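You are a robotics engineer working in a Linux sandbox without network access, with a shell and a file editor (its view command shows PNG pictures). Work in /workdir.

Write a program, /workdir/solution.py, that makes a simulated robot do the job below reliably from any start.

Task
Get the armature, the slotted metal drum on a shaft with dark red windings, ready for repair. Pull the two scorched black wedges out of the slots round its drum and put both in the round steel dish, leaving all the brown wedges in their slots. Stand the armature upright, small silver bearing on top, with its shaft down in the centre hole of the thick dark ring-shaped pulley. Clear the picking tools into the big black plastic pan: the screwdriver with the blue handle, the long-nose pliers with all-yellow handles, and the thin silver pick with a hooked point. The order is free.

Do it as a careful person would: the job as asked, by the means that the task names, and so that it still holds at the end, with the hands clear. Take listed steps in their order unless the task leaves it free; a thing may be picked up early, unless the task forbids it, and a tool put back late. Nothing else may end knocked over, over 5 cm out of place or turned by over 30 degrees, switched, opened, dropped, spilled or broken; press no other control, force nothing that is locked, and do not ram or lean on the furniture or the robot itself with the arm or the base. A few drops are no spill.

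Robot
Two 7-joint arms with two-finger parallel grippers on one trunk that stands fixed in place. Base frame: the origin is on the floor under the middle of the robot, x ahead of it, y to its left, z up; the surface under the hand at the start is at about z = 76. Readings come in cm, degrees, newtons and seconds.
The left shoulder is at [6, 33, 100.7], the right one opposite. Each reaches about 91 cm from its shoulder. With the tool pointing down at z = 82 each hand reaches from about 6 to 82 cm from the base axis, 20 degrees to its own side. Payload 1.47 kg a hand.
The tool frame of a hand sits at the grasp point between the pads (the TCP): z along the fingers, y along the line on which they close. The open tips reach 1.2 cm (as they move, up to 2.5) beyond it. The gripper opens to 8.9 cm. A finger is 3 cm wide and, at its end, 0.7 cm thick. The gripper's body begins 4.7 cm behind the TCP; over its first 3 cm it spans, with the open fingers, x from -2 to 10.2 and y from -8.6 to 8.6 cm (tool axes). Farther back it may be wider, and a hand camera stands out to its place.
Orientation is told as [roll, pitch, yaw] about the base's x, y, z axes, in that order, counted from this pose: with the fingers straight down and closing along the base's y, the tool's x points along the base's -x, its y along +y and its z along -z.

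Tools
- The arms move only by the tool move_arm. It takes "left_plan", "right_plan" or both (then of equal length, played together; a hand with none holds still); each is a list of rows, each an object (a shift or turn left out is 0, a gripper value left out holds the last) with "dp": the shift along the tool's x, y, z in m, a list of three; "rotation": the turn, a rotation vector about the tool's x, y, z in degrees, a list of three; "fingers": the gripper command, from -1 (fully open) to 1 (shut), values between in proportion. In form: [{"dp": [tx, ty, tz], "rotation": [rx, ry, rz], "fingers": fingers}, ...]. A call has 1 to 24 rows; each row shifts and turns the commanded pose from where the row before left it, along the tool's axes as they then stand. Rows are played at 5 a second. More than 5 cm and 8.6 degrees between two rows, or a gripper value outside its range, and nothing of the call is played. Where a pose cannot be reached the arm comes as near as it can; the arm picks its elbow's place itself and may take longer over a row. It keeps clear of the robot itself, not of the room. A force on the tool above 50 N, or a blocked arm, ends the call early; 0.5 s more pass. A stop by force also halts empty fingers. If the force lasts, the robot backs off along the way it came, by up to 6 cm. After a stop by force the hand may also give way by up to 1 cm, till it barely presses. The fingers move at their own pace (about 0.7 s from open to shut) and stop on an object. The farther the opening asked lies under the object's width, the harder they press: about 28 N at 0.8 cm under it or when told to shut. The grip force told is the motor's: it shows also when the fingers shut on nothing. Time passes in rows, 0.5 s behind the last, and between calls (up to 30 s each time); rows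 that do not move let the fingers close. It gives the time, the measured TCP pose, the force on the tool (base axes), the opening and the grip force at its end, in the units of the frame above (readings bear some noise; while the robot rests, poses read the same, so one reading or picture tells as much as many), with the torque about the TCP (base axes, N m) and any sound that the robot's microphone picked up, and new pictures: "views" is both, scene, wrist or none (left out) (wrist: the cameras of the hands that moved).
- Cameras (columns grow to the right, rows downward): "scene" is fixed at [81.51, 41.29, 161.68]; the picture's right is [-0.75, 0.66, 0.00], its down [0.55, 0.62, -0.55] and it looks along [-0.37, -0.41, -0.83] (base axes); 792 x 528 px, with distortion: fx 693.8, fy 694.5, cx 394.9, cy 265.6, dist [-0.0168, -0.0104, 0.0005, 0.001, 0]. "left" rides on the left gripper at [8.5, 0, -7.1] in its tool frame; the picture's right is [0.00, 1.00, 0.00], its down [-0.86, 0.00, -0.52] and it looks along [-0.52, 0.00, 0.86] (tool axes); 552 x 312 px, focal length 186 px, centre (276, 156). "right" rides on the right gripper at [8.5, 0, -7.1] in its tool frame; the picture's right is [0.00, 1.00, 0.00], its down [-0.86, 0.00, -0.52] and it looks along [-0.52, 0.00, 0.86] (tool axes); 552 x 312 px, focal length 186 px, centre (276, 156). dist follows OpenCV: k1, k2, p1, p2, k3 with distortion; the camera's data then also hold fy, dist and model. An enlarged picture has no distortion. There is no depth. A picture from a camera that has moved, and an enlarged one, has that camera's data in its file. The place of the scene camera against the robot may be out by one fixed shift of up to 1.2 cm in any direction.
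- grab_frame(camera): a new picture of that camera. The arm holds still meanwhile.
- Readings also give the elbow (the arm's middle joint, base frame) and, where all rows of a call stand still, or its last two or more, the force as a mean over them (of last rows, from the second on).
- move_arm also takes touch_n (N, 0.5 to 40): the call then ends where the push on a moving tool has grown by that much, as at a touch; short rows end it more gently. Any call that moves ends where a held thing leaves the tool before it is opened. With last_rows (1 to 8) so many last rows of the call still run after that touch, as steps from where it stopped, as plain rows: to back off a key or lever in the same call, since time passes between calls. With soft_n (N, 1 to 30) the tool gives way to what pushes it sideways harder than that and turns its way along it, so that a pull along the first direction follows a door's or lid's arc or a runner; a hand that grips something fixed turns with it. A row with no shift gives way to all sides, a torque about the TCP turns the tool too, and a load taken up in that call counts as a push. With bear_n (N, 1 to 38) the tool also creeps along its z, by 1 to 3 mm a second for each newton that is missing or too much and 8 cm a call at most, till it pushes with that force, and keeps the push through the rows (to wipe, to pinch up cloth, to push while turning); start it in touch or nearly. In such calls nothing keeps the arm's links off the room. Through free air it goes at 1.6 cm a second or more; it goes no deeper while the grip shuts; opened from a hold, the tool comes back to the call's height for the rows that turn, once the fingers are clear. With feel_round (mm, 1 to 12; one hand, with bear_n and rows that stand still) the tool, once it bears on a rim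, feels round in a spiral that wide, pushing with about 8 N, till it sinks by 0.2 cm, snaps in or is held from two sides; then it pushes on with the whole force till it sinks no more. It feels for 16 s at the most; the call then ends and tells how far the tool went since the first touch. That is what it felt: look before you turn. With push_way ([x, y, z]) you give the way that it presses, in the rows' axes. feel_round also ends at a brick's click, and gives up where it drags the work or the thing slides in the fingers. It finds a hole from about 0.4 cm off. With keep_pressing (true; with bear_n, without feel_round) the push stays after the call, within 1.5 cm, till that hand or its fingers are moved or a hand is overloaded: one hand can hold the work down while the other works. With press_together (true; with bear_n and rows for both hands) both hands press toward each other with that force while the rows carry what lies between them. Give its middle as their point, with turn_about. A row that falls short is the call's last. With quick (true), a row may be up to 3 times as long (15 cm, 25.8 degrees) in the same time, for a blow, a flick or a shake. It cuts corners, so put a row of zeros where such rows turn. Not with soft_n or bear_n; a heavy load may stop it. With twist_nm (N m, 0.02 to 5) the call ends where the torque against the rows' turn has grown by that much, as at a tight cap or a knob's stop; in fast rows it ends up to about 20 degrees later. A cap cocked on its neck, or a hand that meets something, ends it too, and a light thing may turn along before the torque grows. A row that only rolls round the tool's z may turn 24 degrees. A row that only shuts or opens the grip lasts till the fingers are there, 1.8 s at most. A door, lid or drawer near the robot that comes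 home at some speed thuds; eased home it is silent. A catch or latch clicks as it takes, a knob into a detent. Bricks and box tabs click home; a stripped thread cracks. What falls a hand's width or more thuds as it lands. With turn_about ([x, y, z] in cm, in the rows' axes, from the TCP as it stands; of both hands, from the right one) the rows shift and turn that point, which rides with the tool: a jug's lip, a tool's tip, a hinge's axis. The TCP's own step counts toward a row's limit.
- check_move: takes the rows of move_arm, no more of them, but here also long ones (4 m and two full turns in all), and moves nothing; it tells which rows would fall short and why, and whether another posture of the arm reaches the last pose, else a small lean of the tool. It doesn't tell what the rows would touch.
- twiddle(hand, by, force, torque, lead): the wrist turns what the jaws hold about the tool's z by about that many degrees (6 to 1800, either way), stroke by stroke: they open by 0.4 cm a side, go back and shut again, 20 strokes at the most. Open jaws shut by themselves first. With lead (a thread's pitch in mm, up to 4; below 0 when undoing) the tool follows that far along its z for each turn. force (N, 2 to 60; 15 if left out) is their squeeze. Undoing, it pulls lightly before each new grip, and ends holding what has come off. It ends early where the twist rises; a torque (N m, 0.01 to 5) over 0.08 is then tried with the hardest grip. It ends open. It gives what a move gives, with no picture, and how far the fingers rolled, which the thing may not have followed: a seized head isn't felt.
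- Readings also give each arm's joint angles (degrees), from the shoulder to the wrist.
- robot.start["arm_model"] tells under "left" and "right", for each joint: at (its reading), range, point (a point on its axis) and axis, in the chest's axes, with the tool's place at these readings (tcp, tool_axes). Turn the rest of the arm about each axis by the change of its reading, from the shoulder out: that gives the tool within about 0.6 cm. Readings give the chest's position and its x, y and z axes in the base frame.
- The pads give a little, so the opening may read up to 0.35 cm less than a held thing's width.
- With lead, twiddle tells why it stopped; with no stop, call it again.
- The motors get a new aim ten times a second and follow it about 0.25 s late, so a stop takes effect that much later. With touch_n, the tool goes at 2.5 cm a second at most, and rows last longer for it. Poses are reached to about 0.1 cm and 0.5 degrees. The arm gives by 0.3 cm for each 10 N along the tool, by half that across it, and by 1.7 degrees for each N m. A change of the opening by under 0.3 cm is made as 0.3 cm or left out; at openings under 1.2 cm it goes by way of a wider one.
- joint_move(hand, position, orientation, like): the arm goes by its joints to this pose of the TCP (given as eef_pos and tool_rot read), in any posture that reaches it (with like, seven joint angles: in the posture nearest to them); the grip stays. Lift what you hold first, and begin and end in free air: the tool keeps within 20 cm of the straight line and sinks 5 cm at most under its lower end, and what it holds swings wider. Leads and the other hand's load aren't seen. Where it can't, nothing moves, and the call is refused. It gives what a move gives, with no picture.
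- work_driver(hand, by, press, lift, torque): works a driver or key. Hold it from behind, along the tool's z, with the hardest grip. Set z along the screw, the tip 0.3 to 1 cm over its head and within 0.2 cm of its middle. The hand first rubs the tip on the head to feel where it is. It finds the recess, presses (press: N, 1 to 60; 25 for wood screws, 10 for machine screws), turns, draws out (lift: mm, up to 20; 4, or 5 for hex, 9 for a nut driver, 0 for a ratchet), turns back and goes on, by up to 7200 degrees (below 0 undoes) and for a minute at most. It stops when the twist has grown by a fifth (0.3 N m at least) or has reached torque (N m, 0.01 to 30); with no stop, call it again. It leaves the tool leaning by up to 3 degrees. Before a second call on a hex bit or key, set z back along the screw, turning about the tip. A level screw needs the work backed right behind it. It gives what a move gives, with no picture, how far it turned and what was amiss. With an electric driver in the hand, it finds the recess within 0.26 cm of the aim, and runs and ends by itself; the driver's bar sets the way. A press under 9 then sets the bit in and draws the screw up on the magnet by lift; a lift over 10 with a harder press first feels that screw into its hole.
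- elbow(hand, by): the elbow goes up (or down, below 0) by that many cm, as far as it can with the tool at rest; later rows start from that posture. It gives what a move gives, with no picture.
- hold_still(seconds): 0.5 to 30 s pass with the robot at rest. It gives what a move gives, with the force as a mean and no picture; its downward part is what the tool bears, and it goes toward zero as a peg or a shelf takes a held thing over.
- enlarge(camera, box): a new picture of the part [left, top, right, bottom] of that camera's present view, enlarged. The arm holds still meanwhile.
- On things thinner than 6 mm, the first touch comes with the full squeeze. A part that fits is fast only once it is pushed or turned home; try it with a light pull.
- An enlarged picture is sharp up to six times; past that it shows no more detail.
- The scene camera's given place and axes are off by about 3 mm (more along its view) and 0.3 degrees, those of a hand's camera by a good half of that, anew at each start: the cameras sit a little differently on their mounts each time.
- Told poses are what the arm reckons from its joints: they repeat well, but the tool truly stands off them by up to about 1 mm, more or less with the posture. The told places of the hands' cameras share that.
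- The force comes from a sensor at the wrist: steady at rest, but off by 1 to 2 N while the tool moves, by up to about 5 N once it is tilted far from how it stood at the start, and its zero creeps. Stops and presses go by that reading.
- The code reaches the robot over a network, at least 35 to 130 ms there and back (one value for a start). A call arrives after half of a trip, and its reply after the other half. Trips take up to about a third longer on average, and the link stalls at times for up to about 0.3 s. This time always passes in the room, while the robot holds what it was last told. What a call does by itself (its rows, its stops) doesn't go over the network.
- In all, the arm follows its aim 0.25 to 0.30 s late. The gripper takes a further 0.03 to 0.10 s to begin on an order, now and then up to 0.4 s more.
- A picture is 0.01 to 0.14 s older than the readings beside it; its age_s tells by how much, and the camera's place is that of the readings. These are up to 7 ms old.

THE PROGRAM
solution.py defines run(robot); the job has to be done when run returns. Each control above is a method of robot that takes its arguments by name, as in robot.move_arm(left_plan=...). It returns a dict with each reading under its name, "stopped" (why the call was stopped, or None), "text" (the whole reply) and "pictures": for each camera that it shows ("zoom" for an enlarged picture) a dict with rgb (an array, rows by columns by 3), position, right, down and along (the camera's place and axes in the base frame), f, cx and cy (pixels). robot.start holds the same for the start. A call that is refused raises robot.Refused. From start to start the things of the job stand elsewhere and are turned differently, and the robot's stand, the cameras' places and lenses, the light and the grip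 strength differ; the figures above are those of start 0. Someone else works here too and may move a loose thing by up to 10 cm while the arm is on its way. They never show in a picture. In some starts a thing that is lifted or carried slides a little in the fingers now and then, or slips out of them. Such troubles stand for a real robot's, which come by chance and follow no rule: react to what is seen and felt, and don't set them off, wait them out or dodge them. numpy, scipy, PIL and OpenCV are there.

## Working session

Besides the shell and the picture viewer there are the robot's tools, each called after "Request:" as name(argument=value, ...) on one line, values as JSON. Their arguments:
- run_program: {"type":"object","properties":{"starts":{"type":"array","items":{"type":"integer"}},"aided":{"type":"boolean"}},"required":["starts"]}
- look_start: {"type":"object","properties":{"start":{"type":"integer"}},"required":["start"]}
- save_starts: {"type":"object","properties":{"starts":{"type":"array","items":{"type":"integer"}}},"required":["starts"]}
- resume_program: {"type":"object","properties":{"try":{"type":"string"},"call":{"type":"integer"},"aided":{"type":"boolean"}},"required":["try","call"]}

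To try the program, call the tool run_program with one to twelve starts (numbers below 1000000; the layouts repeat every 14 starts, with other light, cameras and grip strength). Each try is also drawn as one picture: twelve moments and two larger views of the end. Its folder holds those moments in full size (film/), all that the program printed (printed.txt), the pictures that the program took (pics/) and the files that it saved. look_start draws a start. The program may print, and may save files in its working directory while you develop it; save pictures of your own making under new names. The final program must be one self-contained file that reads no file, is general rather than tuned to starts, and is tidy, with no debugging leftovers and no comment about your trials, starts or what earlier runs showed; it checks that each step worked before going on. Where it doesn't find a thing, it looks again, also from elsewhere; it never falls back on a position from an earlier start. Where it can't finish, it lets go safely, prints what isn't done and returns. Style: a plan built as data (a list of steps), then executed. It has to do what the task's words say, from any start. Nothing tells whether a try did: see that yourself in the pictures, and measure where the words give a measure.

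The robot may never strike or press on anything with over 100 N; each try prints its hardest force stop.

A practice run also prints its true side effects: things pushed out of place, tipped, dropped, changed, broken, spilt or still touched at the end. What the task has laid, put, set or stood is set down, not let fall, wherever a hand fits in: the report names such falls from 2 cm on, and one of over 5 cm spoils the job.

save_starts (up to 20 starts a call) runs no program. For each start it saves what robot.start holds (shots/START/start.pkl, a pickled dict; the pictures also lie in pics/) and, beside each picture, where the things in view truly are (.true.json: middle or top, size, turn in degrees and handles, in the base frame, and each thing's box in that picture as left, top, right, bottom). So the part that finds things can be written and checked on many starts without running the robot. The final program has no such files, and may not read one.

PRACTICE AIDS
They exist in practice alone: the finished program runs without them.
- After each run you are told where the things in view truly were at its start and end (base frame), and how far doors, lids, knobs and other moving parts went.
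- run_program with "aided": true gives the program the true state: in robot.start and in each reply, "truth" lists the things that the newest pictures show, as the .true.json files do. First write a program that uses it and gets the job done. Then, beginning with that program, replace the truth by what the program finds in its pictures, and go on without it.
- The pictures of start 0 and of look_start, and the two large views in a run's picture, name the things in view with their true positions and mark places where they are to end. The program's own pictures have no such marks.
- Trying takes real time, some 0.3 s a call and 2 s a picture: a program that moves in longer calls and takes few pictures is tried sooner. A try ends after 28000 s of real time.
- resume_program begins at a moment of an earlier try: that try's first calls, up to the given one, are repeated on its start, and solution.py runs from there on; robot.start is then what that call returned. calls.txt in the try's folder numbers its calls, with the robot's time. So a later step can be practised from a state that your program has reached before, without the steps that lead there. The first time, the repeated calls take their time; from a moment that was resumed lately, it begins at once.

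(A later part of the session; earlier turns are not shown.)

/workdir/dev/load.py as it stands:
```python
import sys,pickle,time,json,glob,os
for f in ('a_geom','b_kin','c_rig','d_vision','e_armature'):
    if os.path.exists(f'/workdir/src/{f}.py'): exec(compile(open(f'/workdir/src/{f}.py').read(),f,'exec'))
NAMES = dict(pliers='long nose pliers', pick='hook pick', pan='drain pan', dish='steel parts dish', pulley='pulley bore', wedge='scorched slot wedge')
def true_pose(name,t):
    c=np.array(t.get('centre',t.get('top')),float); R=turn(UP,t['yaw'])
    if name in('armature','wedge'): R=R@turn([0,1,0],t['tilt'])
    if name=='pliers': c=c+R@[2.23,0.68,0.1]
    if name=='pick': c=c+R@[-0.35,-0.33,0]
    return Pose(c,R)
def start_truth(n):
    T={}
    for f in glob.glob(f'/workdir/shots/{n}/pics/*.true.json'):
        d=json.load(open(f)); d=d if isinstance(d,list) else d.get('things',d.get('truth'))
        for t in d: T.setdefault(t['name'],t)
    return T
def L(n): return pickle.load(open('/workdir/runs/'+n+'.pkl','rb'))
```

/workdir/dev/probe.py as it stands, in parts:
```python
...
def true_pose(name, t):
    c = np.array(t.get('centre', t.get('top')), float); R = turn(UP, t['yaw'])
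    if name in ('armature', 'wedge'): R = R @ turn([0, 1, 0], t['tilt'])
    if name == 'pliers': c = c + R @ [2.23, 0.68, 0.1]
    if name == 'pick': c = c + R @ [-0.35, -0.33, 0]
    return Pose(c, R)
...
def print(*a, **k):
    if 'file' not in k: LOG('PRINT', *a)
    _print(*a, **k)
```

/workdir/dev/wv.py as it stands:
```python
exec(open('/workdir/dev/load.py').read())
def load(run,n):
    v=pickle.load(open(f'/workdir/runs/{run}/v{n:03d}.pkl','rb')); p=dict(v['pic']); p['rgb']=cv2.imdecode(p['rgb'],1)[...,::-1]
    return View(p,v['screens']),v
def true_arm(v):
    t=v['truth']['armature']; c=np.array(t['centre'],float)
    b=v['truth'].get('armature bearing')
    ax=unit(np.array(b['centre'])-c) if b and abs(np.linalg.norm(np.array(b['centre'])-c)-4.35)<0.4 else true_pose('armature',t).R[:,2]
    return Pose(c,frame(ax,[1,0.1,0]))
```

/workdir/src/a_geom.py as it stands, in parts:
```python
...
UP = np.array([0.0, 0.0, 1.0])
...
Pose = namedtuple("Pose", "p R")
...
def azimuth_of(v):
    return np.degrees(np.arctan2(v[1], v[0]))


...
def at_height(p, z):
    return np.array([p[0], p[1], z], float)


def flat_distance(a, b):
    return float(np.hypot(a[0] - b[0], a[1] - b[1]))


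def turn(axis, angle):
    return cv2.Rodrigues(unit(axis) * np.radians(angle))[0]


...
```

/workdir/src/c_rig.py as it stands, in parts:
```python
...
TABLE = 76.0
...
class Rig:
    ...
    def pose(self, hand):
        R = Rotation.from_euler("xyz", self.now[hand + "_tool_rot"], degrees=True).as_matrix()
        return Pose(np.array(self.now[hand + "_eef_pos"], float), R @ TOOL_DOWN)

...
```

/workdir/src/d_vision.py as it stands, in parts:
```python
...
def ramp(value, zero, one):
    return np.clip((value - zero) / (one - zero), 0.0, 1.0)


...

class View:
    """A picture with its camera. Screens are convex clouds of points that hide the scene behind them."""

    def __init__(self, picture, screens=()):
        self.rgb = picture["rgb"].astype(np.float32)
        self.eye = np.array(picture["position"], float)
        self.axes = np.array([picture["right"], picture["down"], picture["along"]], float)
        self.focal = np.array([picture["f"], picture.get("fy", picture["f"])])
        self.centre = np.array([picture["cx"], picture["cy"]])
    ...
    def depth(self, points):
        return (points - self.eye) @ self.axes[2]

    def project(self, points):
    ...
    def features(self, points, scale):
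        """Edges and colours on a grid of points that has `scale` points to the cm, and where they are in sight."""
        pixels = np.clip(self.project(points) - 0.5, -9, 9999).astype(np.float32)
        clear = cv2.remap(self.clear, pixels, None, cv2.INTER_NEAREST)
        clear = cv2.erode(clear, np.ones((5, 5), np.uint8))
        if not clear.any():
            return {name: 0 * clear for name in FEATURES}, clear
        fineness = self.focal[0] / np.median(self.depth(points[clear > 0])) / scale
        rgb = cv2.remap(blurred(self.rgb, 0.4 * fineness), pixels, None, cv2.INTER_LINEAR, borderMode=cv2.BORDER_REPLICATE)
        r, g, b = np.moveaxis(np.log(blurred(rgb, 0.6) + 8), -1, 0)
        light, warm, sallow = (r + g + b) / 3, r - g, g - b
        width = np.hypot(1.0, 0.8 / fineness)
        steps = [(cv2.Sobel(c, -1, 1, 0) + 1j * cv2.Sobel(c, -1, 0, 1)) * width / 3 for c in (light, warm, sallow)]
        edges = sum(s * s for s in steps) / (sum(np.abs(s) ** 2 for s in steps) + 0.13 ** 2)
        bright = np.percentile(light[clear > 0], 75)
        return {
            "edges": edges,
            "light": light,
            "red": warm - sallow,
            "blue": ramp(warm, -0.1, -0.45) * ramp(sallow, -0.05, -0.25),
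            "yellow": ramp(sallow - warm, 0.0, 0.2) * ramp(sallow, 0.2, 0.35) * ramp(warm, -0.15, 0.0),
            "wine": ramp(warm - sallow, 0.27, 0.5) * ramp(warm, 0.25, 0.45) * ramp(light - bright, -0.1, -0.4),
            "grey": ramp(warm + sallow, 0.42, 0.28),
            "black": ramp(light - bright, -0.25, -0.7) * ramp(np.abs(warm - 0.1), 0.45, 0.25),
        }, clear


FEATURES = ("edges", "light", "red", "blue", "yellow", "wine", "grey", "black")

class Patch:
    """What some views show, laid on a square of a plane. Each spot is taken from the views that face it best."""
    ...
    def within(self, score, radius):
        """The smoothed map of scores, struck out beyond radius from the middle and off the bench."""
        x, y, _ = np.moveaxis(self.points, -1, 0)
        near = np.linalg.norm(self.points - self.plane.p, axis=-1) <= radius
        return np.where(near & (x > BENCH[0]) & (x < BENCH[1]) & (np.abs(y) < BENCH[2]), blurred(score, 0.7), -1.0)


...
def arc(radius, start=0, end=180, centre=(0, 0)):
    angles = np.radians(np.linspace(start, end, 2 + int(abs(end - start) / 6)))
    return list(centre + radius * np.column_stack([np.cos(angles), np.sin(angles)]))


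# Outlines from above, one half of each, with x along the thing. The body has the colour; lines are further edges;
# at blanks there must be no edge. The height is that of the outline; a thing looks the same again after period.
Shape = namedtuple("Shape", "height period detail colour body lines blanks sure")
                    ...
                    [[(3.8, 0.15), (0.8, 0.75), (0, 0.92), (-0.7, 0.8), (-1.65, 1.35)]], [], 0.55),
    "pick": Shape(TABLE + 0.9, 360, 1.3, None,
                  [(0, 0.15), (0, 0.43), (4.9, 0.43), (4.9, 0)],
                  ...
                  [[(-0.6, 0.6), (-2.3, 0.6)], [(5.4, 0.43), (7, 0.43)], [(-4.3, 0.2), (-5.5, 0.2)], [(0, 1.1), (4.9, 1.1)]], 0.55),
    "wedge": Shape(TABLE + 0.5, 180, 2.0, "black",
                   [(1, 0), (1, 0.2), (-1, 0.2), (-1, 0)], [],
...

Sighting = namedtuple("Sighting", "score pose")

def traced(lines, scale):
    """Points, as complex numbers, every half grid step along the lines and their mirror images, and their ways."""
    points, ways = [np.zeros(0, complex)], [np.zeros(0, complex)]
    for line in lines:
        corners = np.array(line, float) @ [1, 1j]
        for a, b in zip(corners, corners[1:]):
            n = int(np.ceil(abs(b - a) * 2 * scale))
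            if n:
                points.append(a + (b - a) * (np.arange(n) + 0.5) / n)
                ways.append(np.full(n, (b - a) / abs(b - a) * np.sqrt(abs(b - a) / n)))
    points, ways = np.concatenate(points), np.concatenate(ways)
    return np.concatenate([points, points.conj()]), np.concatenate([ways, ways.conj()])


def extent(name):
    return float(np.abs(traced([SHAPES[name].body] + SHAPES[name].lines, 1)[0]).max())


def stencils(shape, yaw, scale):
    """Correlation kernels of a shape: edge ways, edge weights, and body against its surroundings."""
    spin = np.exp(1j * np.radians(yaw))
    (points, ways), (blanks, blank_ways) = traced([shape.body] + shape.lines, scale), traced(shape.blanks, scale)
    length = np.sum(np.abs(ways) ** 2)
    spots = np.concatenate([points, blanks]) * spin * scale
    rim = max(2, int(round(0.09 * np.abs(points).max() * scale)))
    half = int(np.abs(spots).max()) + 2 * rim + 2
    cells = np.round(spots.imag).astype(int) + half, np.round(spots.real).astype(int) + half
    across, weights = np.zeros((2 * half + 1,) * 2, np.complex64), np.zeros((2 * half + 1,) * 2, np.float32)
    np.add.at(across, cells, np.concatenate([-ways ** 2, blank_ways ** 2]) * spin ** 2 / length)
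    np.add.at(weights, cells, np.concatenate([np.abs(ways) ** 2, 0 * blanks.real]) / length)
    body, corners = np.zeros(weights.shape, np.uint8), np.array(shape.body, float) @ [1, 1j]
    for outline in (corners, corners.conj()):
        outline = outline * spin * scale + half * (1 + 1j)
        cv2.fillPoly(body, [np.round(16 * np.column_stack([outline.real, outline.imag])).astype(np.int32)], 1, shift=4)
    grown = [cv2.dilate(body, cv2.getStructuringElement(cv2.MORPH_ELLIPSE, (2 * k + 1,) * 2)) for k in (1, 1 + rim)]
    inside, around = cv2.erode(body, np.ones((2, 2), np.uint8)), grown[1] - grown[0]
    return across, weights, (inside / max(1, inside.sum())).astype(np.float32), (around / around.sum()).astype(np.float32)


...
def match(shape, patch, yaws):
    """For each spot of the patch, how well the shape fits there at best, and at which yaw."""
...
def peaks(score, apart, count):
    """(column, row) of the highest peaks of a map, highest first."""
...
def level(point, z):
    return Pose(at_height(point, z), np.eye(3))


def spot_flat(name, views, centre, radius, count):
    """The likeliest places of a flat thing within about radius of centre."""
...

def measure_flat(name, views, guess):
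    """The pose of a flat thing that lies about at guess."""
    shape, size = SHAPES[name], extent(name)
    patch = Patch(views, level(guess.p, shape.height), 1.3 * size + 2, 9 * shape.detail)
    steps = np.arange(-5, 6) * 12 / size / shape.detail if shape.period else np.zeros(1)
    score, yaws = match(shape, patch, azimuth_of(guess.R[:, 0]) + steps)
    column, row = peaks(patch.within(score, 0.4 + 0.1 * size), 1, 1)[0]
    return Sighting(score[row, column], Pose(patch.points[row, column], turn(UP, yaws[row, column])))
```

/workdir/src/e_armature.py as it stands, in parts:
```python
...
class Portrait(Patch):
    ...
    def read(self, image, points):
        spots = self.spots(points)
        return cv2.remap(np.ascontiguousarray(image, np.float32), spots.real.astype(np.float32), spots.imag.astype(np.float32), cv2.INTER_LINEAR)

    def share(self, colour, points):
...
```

View /tmp/a.png

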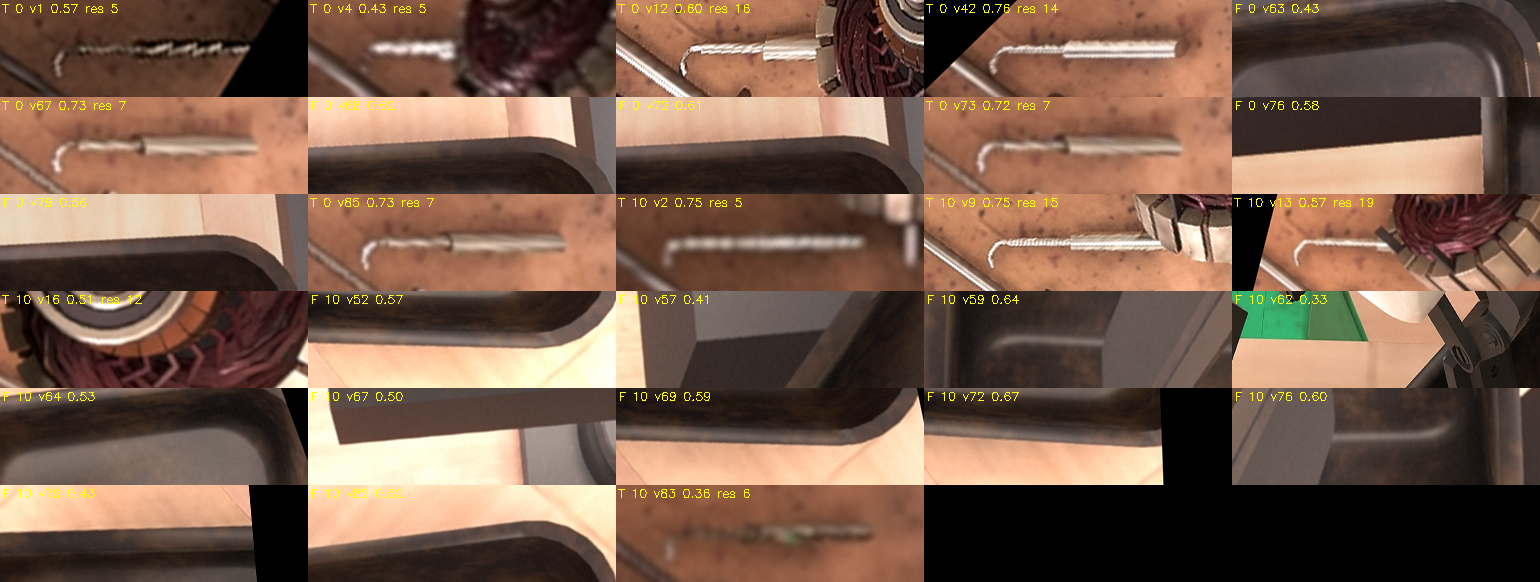

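```bash
cd /workdir; python3 - <<'E'
p='src/d_vision.py'; s=open(p).read()
s=s.replace('''        bright = np.percentile(light[clear > 0], 75)
''','''        bright = np.percentile(light[clear > 0], 75)
        colour = np.dstack([light - 2, 2 * warm + 2, 2 * sallow + 2])
        ground = cv2.medianBlur(np.clip(colour * 60, 0, 255).astype(np.uint8), 2 * int(1.6 * scale) + 1) / 60
''').replace('''            "grey": ramp''','''            "slender": ramp(np.linalg.norm(colour - ground, axis=2), 0.12, 0.36).astype(np.float32),
            "grey": ramp''').replace('"wine", "grey"','"wine", "slender", "grey"')
i=s.index('    "pick": Shape'); j=s.index('    "wedge": Shape')
s=s[:i]+'''    "pick": Shape(TABLE + 0.9, 360, 1.3, "slender",
                  [(-3.2, 0), (-3.2, 0.16), (0, 0.16), (0, 0.43), (4.9, 0.43), (4.9, 0)],
                  [[(-0.1, 0.16), (-2.8, 0.16)], [(-3.3, 0.2), (-3.65, 0.5), (-3.65, 1.0)]],
                  [[(-0.6, 0.55), (-2.3, 0.55)], [(5.4, 0.43), (7, 0.43)], [(-4.3, 0.2), (-5.5, 0.2)]], 0.55),
'''+s[j:]
open(p,'w').write(s)
E
cat > /tmp/t2.py <<'E'
exec(open('/workdir/dev/wv.py').read())
T,F=[],[]
for run in ('009_start0','009_start10'):
  for f in sorted(glob.glob(f'/workdir/runs/{run}/v*.pkl')):
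    n=int(f[-7:-4]); view,v=load(run,n)
    tp=None
    if 'hook pick' in v['truth']:
        tp=true_pose('pick',v['truth']['hook pick']); tp=Pose(at_height(tp.p,76.9),tp.R)
        px=view.project(tp.p+np.array([[-4],[5]])*tp.R[:,0])
        if (px>0).all() and (px<view.rgb.shape[1::-1]).all() and view.depth(tp.p)>5 and n>19:
            s=measure_flat('pick',[view],tp); T.append((round(float(s.score),2),run[9:],n,round(view.focal[0]/view.depth(tp.p))))
    d=np.array([(276-view.centre[0])/view.focal[0],(156-view.centre[1])/view.focal[1],1])@view.axes; c=view.eye+d*(76.9-view.eye[2])/d[2]
    if n%2==0 or any(c=='examine:pick' for c in v['ctx']):
      for g in spot_flat('pick',[view],c,min(25,250/view.focal[0]*view.depth(c)),2):
        if tp is None or flat_distance(g.pose.p,tp.p)>3:
            s=measure_flat('pick',[view],g.pose); F.append((round(float(s.score),2),round(float(g.score),2),run[9:],n,s.pose.p[:2].round().tolist()))
print(sorted(T)); print(*sorted(F)[::-1][:12],sep='\n')
E
time python3 /tmp/t2.py
```

```text
[(0.51, '10', 65, 6), (0.53, '10', 83, 6), (0.6, '0', 78, 6), (0.62, '10', 107, 7), (0.64, '0', 64, 6), (0.67, '0', 66, 7), (0.67, '0', 67, 7), (0.67, '0', 71, 7), (0.68, '0', 69, 7), (0.68, '0', 73, 7), (0.68, '0', 80, 7), (0.68, '10', 61, 6), (0.68, '10', 92, 6), (0.7, '0', 85, 7), (0.71, '0', 90, 7), (0.75, '0', 42, 14)]
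(0.72, 0.8, '0', 60, [82.0, 16.0])
(0.71, 0.8, '0', 34, [82.0, 17.0])
(0.71, 0.8, '0', 26, [82.0, 17.0])
(0.71, 0.73, '10', 22, [87.0, 21.0])
(0.7, 0.69, '0', 32, [84.0, 20.0])
(0.69, 0.72, '0', 12, [61.0, -1.0])
(0.69, 0.72, '0', 4, [61.0, -1.0])
(0.69, 0.68, '0', 40, [84.0, 20.0])
(0.69, 0.67, '10', 90, [33.0, 42.0])
(0.69, 0.67, '0', 24, [84.0, 20.0])
(0.69, 0.65, '10', 104, [33.0, 43.0])
(0.68, 0.77, '0', 50, [82.0, 16.0])
real	3m5.550s
user	3m3.997s
sys	0m0.645s
```

```bash
cd /workdir; cat > /tmp/t.py <<'E'
exec(open('/workdir/dev/wv.py').read())
ims=[]
def crop(view,pose,txt):
    t=np.arange(-7.5,8.5,1/22); u=np.arange(-2.2,2.2,1/22)
    P=pose.p+t[None,:,None]*pose.R[:,0]+u[:,None,None]*pose.R[:,1]
    im=cv2.remap(view.rgb,(view.project(P)-0.5).astype(np.float32),None,cv2.INTER_CUBIC).clip(0,255).astype(np.uint8)[...,::-1].copy()
    f,_=view.features(P,22); sl=cv2.cvtColor((f['slender']*255).astype(np.uint8),cv2.COLOR_GRAY2BGR)
    cv2.putText(im,txt,(2,12),0,.4,(0,255,255),1); ims.append(np.vstack([im,sl]))
for run,n,c in [('009_start0',60,(82,16)),('009_start10',22,(87,21)),('009_start0',32,(84,20)),('009_start0',12,(61,-1)),('009_start0',4,(61,-1)),('009_start10',90,(33,42)),('009_start0',42,None),('009_start0',67,None),('009_start0',78,None),('009_start10',9,None),('009_start10',65,None),('009_start10',83,None)]:
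    view,v=load(run,n)
    g=spot_flat('pick',[view],np.array([*c,76.9]),2,1)[0].pose if c else true_pose('pick',v['truth']['hook pick'])
    s=measure_flat('pick',[view],g); crop(view,s.pose,f'{n} {s.score:.2f}')
cv2.imwrite('/tmp/a.png',np.vstack([np.hstack(ims[i:i+4]) for i in range(0,len(ims),4)]))
E
python3 /tmp/t.py
```

```text
(no output)
```

View /tmp/a.png

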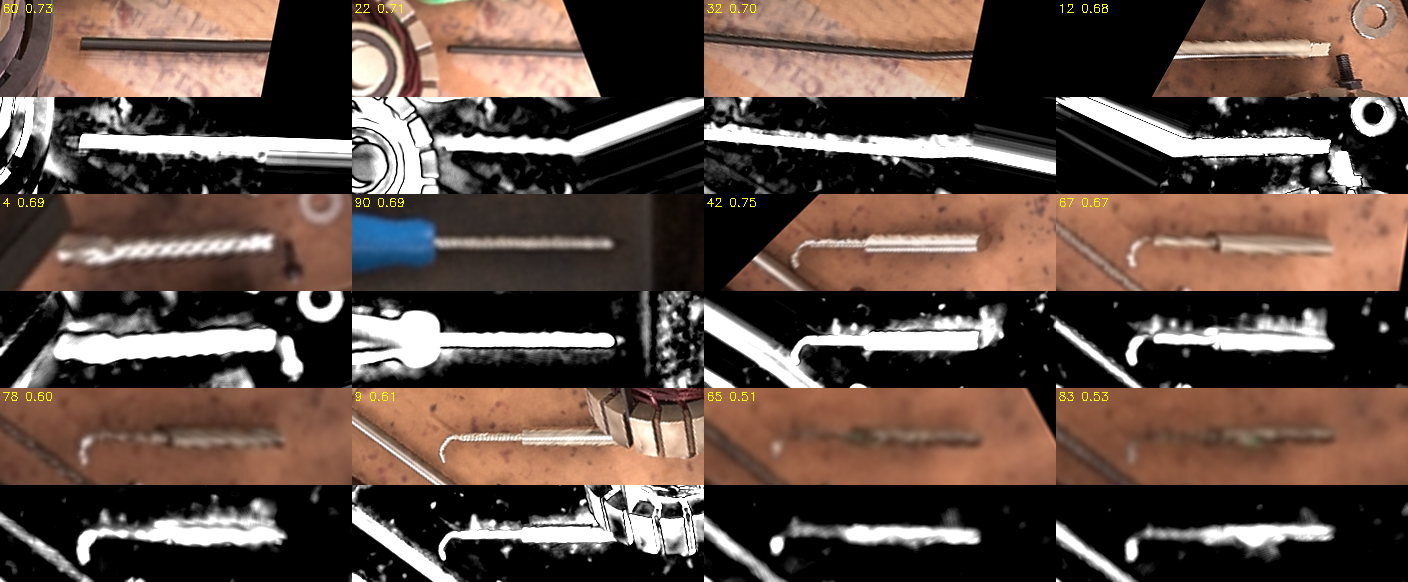

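```bash
cd /workdir; python3 - <<'E'
p='src/d_vision.py'; s=open(p).read()
i=s.index('# Outlines from above'); j=s.index('Sighting = namedtuple')
s=s[:i]+'''# Outlines from above, one half of each, with x along the thing. The body has the colour; lines are further edges.
# The height is that of the outline; a thing looks the same again after period; detail is how finely it is drawn.
# A tell is a box (x, x, y, y) with the least and the most of it that the colour may cover, on one side or the other.
Shape = namedtuple("Shape", "height period detail colour body lines tells", defaults=([], []))
SHAPES = {
    "screwdriver": Shape(
        TABLE + 1.7, 360, 1.0, "blue",
        body=[(0, 0), (0, 0.7), (-0.7, 1), (-1.6, 0.87), (-3.2, 1.1), (-5.5, 1.3), (-7, 1.15), (-7.85, 0.6), (-7.85, 0)],
        lines=[[(0.2, 0.25), (7, 0.25)]]),
    "pliers": Shape(
        TABLE + 1.1, 360, 1.0, "yellow",
        body=[(-2, 0.55), (-1.65, 1.5), (-2.7, 1.8), (-4.5, 2), (-6.2, 2.1), (-8.3, 1.75), (-8.3, 0.78), (-6.2, 1.1),
              (-2.7, 0.77), (-2, 0.55)],
        lines=[[(3.8, 0.15), (0.8, 0.75), (0, 0.92), (-0.7, 0.8), (-1.65, 1.35)]]),
    "pick": Shape(
        TABLE + 0.9, 360, 1.3, "slender",
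        body=[(-3.2, 0), (-3.2, 0.16), (0, 0.16), (0, 0.43), (4.9, 0.43), (4.9, 0)],
        lines=[[(-0.1, 0.16), (-2.8, 0.16)]],
        tells=[((0.6, 4.3, -0.33, 0.33), 0.65, 1), ((-2.6, -0.5, -0.6, 0.6), 0.08, 0.55), ((-4, -2.9, 0.45, 0.95), 0.1, 0.6),
               ((-2.5, -0.8, 0.45, 0.95), 0, 0.3), ((-5, -4.2, -0.2, 0.2), 0, 0.5), ((5.6, 6.6, -0.3, 0.3), 0, 0.5)]),
    "wedge": Shape(
        TABLE + 0.5, 180, 2.0, "black",
        body=[(1, 0), (1, 0.2), (-1, 0.2), (-1, 0)],
        tells=[((0.6, 0.85, -0.1, 0.1), 0.5, 1), ((-0.85, -0.6, -0.1, 0.1), 0.5, 1), ((1.35, 1.8, -0.2, 0.2), 0, 0.4),
               ((-1.8, -1.35, -0.2, 0.2), 0, 0.4), ((-1, 1, -0.7, 0.7), 0, 0.5)]),
    "pulley": Shape(TABLE + 4.1, 0, 1.3, None, body=arc(5.2), lines=[arc(r) for r in (1.75, 2.3, 2.95, 3.25, 4.0)]),
    "dish": Shape(TABLE + 4.2, 0, 0.7, "grey", body=arc(7.4)),
    "pan": Shape(
        TABLE + 5.8, 180, 0.5, "black",
        body=[(11, 0)] + arc(2.6, 0, 90, (8.4, 5.4)) + arc(2.6, 90, 180, (-8.4, 5.4)) + [(-11, 0)]),
}
SURE_OF_SHAPE = 0.55

'''+s[j:]
s=s.replace('''    (points, ways), (blanks, blank_ways) = traced([shape.body] + shape.lines, scale), traced(shape.blanks, scale)
    length = np.sum(np.abs(ways) ** 2)
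    spots = np.concatenate([points, blanks]) * spin * scale
''','''    points, ways = traced([shape.body] + shape.lines, scale)
    length = np.sum(np.abs(ways) ** 2)
    spots = points * spin * scale
''').replace('''np.concatenate([-ways ** 2, blank_ways ** 2]) * spin ** 2 / length)''','''-(ways * spin) ** 2 / length)''').replace('''np.concatenate([np.abs(ways) ** 2, 0 * blanks.real]) / length)''','''np.abs(ways) ** 2 / length)''')
s=s.replace('''    points, ways = [np.zeros(0, complex)], [np.zeros(0, complex)]
''','''    points, ways = [], []
''')
i=s.index('def measure_flat')
s=s[:i]+'''def failed_tells(shape, patch, column, row, yaw):
    failed = 0
    for (x0, x1, y0, y1), least, most in shape.tells:
        box = np.linspace(x0, x1, 16) + 1j * np.linspace(y0, y1, 16)[:, None]
        sides = [side * np.exp(1j * np.radians(yaw)) * patch.scale + complex(column, row) for side in (box, box.conj())]
        failed += not any(look_up(patch.clear, spots).mean() > 0.7
                          and least <= look_up(patch.maps[shape.colour], spots).mean() <= most for spots in sides)
    return failed


def measure_flat(name, views, guess):
    """The pose of a flat thing that lies about at guess."""
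    shape, size = SHAPES[name], extent(name)
    patch = Patch(views, level(guess.p, shape.height), 1.3 * size + 2, 9 * shape.detail)
    steps = np.arange(-5, 6) * 12 / size / shape.detail if shape.period else np.zeros(1)
    scores, yaws = match(shape, patch, azimuth_of(guess.R[:, 0]) + steps)
    column, row = peaks(patch.within(scores, 0.4 + 0.1 * size), 1, 1)[0]
    score = scores[row, column] - 0.13 * failed_tells(shape, patch, column, row, yaws[row, column])
    return Sighting(score, Pose(patch.points[row, column], turn(UP, yaws[row, column])))


def best_first(sightings):
    return sorted(sightings, key=lambda sighting: -sighting.score)
'''
s=s.replace('''class View:''','''def look_up(image, spots):
    """The values of an image at spots given as column + 1j * row."""
    columns, rows = spots.real.astype(np.float32), spots.imag.astype(np.float32)
    return cv2.remap(np.ascontiguousarray(image, np.float32), columns, rows, cv2.INTER_LINEAR)


class View:''',1)
open(p,'w').write(s)
p='src/e_armature.py'; s=open(p).read()
s=s.replace('''        spots = self.spots(points)
        return cv2.remap(np.ascontiguousarray(image, np.float32), spots.real.astype(np.float32), spots.imag.astype(np.float32), cv2.INTER_LINEAR)
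''','''        return look_up(image, self.spots(points))
''')
open(p,'w').write(s)
E
sed -i 's/if n%2==0 or any/if n%4==0 or any/' /tmp/t2.py; time python3 /tmp/t2.py
```

```text
[(0.51, '0', 42, 14), (0.53, '10', 107, 7), (0.56, '10', 65, 6), (0.57, '10', 83, 6), (0.58, '10', 61, 6), (0.6, '10', 92, 6), (0.61, '0', 90, 7), (0.62, '0', 78, 6), (0.65, '0', 64, 6), (0.69, '0', 71, 7), (0.7, '0', 66, 7), (0.7, '0', 67, 7), (0.7, '0', 73, 7), (0.71, '0', 69, 7), (0.71, '0', 80, 7), (0.72, '0', 85, 7)]
(0.7, 0.73, '10', 56, [43.0, 34.0])
(0.62, 0.75, '0', 56, [85.0, 22.0])
(0.62, 0.66, '10', 104, [46.0, 27.0])
(0.58, 0.66, '10', 100, [39.0, 25.0])
(0.56, 0.55, '10', 63, [29.0, 39.0])
(0.54, 0.82, '0', 32, [84.0, 20.0])
(0.54, 0.8, '0', 24, [84.0, 20.0])
(0.54, 0.75, '10', 48, [90.0, 27.0])
(0.53, 0.81, '0', 40, [84.0, 20.0])
(0.53, 0.75, '0', 80, [18.0, 40.0])
(0.52, 0.89, '0', 60, [82.0, 16.0])
(0.51, 0.56, '10', 68, [28.0, 40.0])
real	1m56.063s
user	1m55.751s
sys	0m0.375s
```

```bash
cd /workdir; cat > /tmp/t.py <<'E'
exec(open('/workdir/dev/wv.py').read())
ims=[]
def crop(view,pose,txt):
    t=np.arange(-7.5,8.5,1/22); u=np.arange(-2.2,2.2,1/22)
    P=pose.p+t[None,:,None]*pose.R[:,0]+u[:,None,None]*pose.R[:,1]
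    im=cv2.remap(view.rgb,(view.project(P)-0.5).astype(np.float32),None,cv2.INTER_CUBIC).clip(0,255).astype(np.uint8)[...,::-1].copy()
    f,_=view.features(P,22); sl=cv2.cvtColor((f['slender']*255).astype(np.uint8),cv2.COLOR_GRAY2BGR)
    cv2.putText(im,txt,(2,12),0,.4,(0,255,255),1); ims.append(np.vstack([im,sl]))
_ft=failed_tells
def failed_tells(shape,patch,column,row,yaw):
    o=[]
    for (x0, x1, y0, y1), least, most in shape.tells:
        box = np.linspace(x0, x1, 16) + 1j * np.linspace(y0, y1, 16)[:, None]
        o.append([round(float(look_up(patch.maps[shape.colour],side * np.exp(1j * np.radians(yaw)) * patch.scale + complex(column, row)).mean()),2) for side in (box, box.conj())][:1+(y0>0)])
    print(o); return _ft(shape,patch,column,row,yaw)
for run,n,c in [('009_start10',56,(43,34)),('009_start0',56,(85,22)),('009_start10',104,(46,27)),('009_start10',100,(39,25)),('009_start10',63,(29,39)),('009_start0',42,None),('009_start10',107,None),('009_start0',90,None)]:
    view,v=load(run,n)
    g=spot_flat('pick',[view],np.array([*c,76.9]),2,1)[0].pose if c else true_pose('pick',v['truth']['hook pick'])
    s=measure_flat('pick',[view],g); crop(view,s.pose,f'{n} {s.score:.2f}')
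cv2.imwrite('/tmp/a.png',np.vstack([np.hstack(ims[i:i+4]) for i in range(0,len(ims),4)]))
E
python3 /tmp/t.py
```

```text
[[0.83], [0.48], [0.14, 0.06], [0.04, 0.05], [0.45], [0.31]]
[[1.0], [0.51], [0.15, 0.0], [0.33, 0.02], [0.34], [0.92]]
[[1.0], [0.5], [0.21, 0.54], [0.95, 0.0], [0.35], [0.0]]
[[1.0], [0.43], [0.17, 0.31], [0.95, 0.0], [0.08], [0.0]]
[[0.47], [0.5], [0.34, 0.02], [0.08, 0.19], [0.7], [0.0]]
[[0.99], [0.45], [0.67, 0.0], [0.0, 0.25], [0.04], [0.22]]
[[0.85], [0.44], [0.22, 0.02], [0.07, 0.0], [0.01], [0.0]]
[[0.97], [0.54], [0.23, 0.24], [0.04, 0.16], [0.0], [0.0]]
```

View /tmp/a.png

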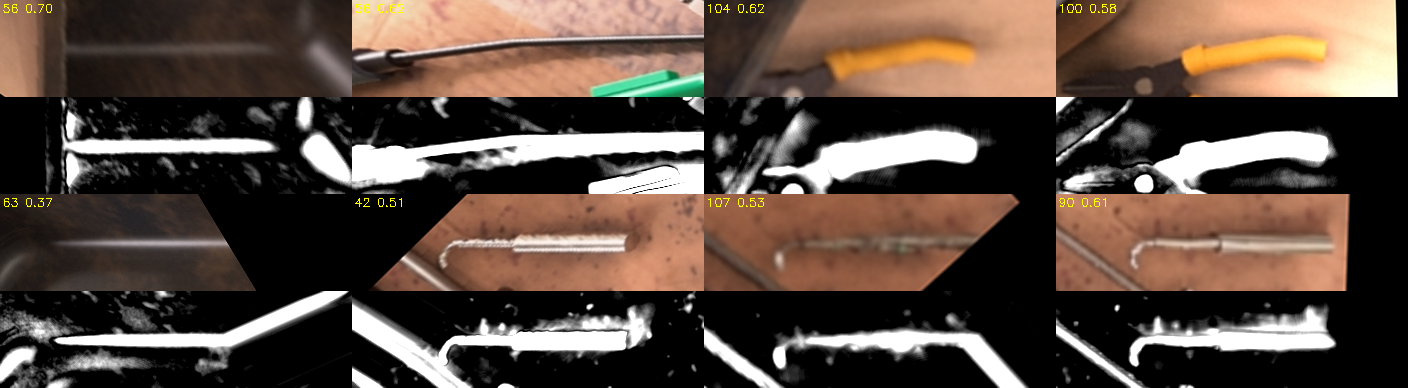

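```bash
cd /workdir; python3 - <<'E'
p='src/d_vision.py'; s=open(p).read()
s=s.replace('''        ground = cv2.medianBlur(np.clip(colour * 60, 0, 255).astype(np.uint8), 2 * int(1.6 * scale) + 1) / 60
''','''        odd = colour - cv2.medianBlur(np.clip(colour * 60, 0, 255).astype(np.uint8), 2 * int(1.6 * scale) + 1) / np.float32(60)
''').replace('''"slender": ramp(np.linalg.norm(colour - ground, axis=2), 0.12, 0.36).astype(np.float32),''',
'''"silver": (ramp(np.linalg.norm(odd, axis=2), 0.12, 0.36) * ramp(odd[..., 0], -0.9, -0.5)
                       * ramp(np.abs(warm) + np.abs(sallow), 0.75, 0.55) * ramp(light, 4.1, 4.5)),''').replace('"slender"','"silver"')
s=s.replace('''((0.6, 4.3, -0.33, 0.33), 0.65, 1), ((-2.6, -0.5, -0.6, 0.6), 0.08, 0.55), ((-4, -2.9, 0.45, 0.95), 0.1, 0.6),''',
'''((0.6, 4.3, -0.42, 0.42), 0.62, 1), ((-2.6, -0.5, -0.6, 0.6), 0.08, 0.52), ((-4, -2.9, 0.45, 0.95), 0.16, 1),''')
open(p,'w').write(s)
E
time python3 /tmp/t2.py; grep -v "^  v.*pick\|signs\|armature" runs/009_start10/log.txt | tail -62 | cut -c1-150
```

```text
[(0.39, '10', 65, 6), (0.39, '10', 83, 6), (0.42, '10', 107, 7), (0.67, '0', 78, 6), (0.67, '0', 90, 7), (0.69, '0', 42, 14), (0.72, '0', 64, 6), (0.73, '0', 71, 7), (0.75, '0', 66, 7), (0.75, '0', 67, 7), (0.75, '0', 73, 7), (0.75, '0', 80, 7), (0.76, '0', 69, 7), (0.78, '0', 85, 7), (0.79, '10', 61, 6), (0.81, '10', 92, 6)]
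(0.74, 0.77, '10', 32, [94.0, 10.0])
(0.73, 0.78, '10', 44, [94.0, 10.0])
(0.73, 0.76, '10', 20, [94.0, 10.0])
(0.7, 0.75, '0', 44, [89.0, 5.0])
(0.68, 0.73, '0', 60, [88.0, 13.0])
(0.64, 0.79, '10', 104, [32.0, 43.0])
(0.63, 0.73, '10', 24, [92.0, 23.0])
(0.61, 0.78, '10', 4, [75.0, -9.0])
(0.58, 0.8, '0', 84, [35.0, 18.0])
(0.56, 0.79, '10', 4, [66.0, 5.0])
(0.55, 0.74, '0', 24, [87.0, 13.0])
(0.54, 0.86, '10', 20, [94.0, 17.0])
PRINT Setback on the way to 'the pick lies in the pan': the pick has been moved.
  v73 pan 0.95 err [0.02, -0.13] 1
ROUTE pick left (0, 0, 0, -87) t 500
PRINT Setback on the way to 'the pick lies in the pan': the pick has been moved.
  REFUSED joint_move was refused: it found no way there; nothing moved
  REFUSED joint_move was refused: it found no way there; nothing moved
  REFUSED joint_move was refused: it found no way there; nothing moved
PRINT Setback on the way to 'the pick lies in the pan': no clear way for the left arm.
  v78 pan 0.95 err [0.02, -0.13] 1
ROUTE pick left (0, 180, 0, -87) t 530
PRINT Setback on the way to 'the pick lies in the pan': the pick has been moved.
  v85 pan 0.9 err [0.02, -0.13] 1
  v86 screwdriver 0.81 err [-0.11, 0.1] 0
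ROUTE screwdriver left (0, 0, 18, 113) t 565
  feel left 0.15
  v87 screwdriver 0.87 err [-0.22, 0.1] 0
  clasp left 2.61
   ~ screwdriver [72.0, -10.1, 77.8] 17.0 -> [35.2, 39.9, 84.9] 130.0 4
  v88 pan 0.67 err [0.24, -0.58] 1
  STOP stopped in row 23 (left hand): the force on the tool changed by as much as was asked; the 
  lower screwdriver 7.43 of 8.7
   ~ screwdriver [35.2, 39.9, 84.9] 130.0 -> [35.5, 39.4, 77.7] 130.0 0
  v89 screwdriver 0.87 err [-0.08, -0.07] 0
  v90 pan 0.87 err [-0.2, -0.13] 1
  v91 pliers 0.81 err [-0.05, 0.01] -1
ROUTE pliers right (0, 0, 18, -13) t 634
  v93 pliers 0.86 err [-0.28, 0.12] 1
  clasp right 3.96
  STOP stopped in row 23 (right hand): the held thing left the tool; the commanded pose is now th
PRINT Setback on the way to 'the pliers lie in the pan': the pliers slipped out of the fingers.
   ~ long nose pliers [74.5, -14.1, 77.0] 14.0 -> [39.1, -1.5, 76.5] -6.0 0
  v94 pliers 0.82 err [-0.01, -0.01] 1
ROUTE pliers left (0, 0, 0, -44) t 678
  v95 pliers 0.84 err [0.1, 0.22] 1
PRINT Setback on the way to 'the pliers lie in the pan': the fingers closed to 0.00 cm, not on something 3.8 cm wide.
   ~ long nose pliers [39.1, -1.5, 76.5] -6.0 -> [39.5, -3.4, 76.5] 7.0 0
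  v96 pliers 0.83 err [0.08, 0.17] 0
ROUTE pliers left (0, 0, 18, 124) t 706
  v97 pliers 0.82 err [0.08, 0.06] 0
  clasp left 3.8
  STOP stopped in row 24 (left hand): the held thing left the tool; the commanded pose is now the
PRINT Setback on the way to 'the pliers lie in the pan': the pliers slipped out of the fingers.
   ~ drain pan [36.2, 40.8, 78.9] -50.0 -> [35.9, 41.5, 78.9] -52.0 0
   ~ long nose pliers [39.5, -3.4, 76.5] 7.0 -> [41.4, 25.9, 76.5] 73.0 0
  v98 pliers 0.83 err [-0.26, 0.1] 0
  v99 pan 0.83 err [-0.12, 0.06] 1
ROUTE pliers left (0, 180, 18, 56) t 744
  v100 pliers 0.85 err [0.07, -0.01] -1
  STOP stopped in row 11 (left hand): the force on the tool changed by as much as was asked; the 
  feel left 1.01
PRINT Setback on the way to 'the pliers lie in the pan': the fingers closed to 0.00 cm, not on something 3.8 cm wide.
   ~ long nose pliers [41.4, 25.9, 76.5] 73.0 -> [48.2, 28.9, 76.5] 97.0 0
  v101 pliers 0.32 err [-2.44, -0.48] -12
  v103 pliers 0.77 err [-0.22, 0.08] -4
  v104 pan 0.84 err [-0.12, 0.06] 1
ROUTE pliers left (0, 180, 0, 36) t 780
  v105 pliers 0.78 err [0.0, -0.04] -2
  feel left 0.16
PRINT Setback on the way to 'the pliers lie in the pan': the fingers closed to 0.00 cm, not on something 3.8 cm wide.
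  v106 pliers 0.86 err [-0.16, 0.04] 0
  v107 pan 0.89 err [-0.12, 0.06] 1
PRINT Not done: one scorched wedge lies in the dish; both scorched wedges lie in the dish; the pliers lie in the pan.
real	1m59.160s
user	1m58.594s
sys	0m0.331s
```

```bash
cd /workdir; sed -i "s/f\['slender'\]/f['silver']/; s/^for run,n,c in .*/for run,n,c in [('009_start10',32,(94,10)),('009_start0',44,(89,5)),('009_start0',60,(88,13)),('009_start10',104,(32,43)),('009_start10',24,(92,23)),('009_start10',4,(75,-9)),('009_start10',4,(66,5)),('009_start10',65,None)]:/" /tmp/t.py; python3 /tmp/t.py
```

```text
[[0.72], [0.49], [0.39, 0.0], [0.0, 0.01], [0.0], [0.02]]
[[0.62], [0.42], [0.5, 0.0], [0.0, 0.0], [0.0], [0.0]]
[[0.84], [0.36], [0.0, 0.55], [0.0, 0.47], [0.0], [0.11]]
[[0.75], [0.51], [0.14, 0.18], [0.01, 0.02], [0.0], [0.0]]
[[0.77], [0.22], [0.21, 0.0], [0.28, 0.0], [0.45], [0.0]]
[[0.86], [0.6], [0.72, 0.19], [0.01, 0.05], [0.0], [0.0]]
[[0.98], [0.65], [0.06, 0.99], [0.01, 0.81], [0.08], [0.0]]
[[0.64], [0.19], [0.0, 0.03], [0.0, 0.01], [0.14], [0.0]]
```

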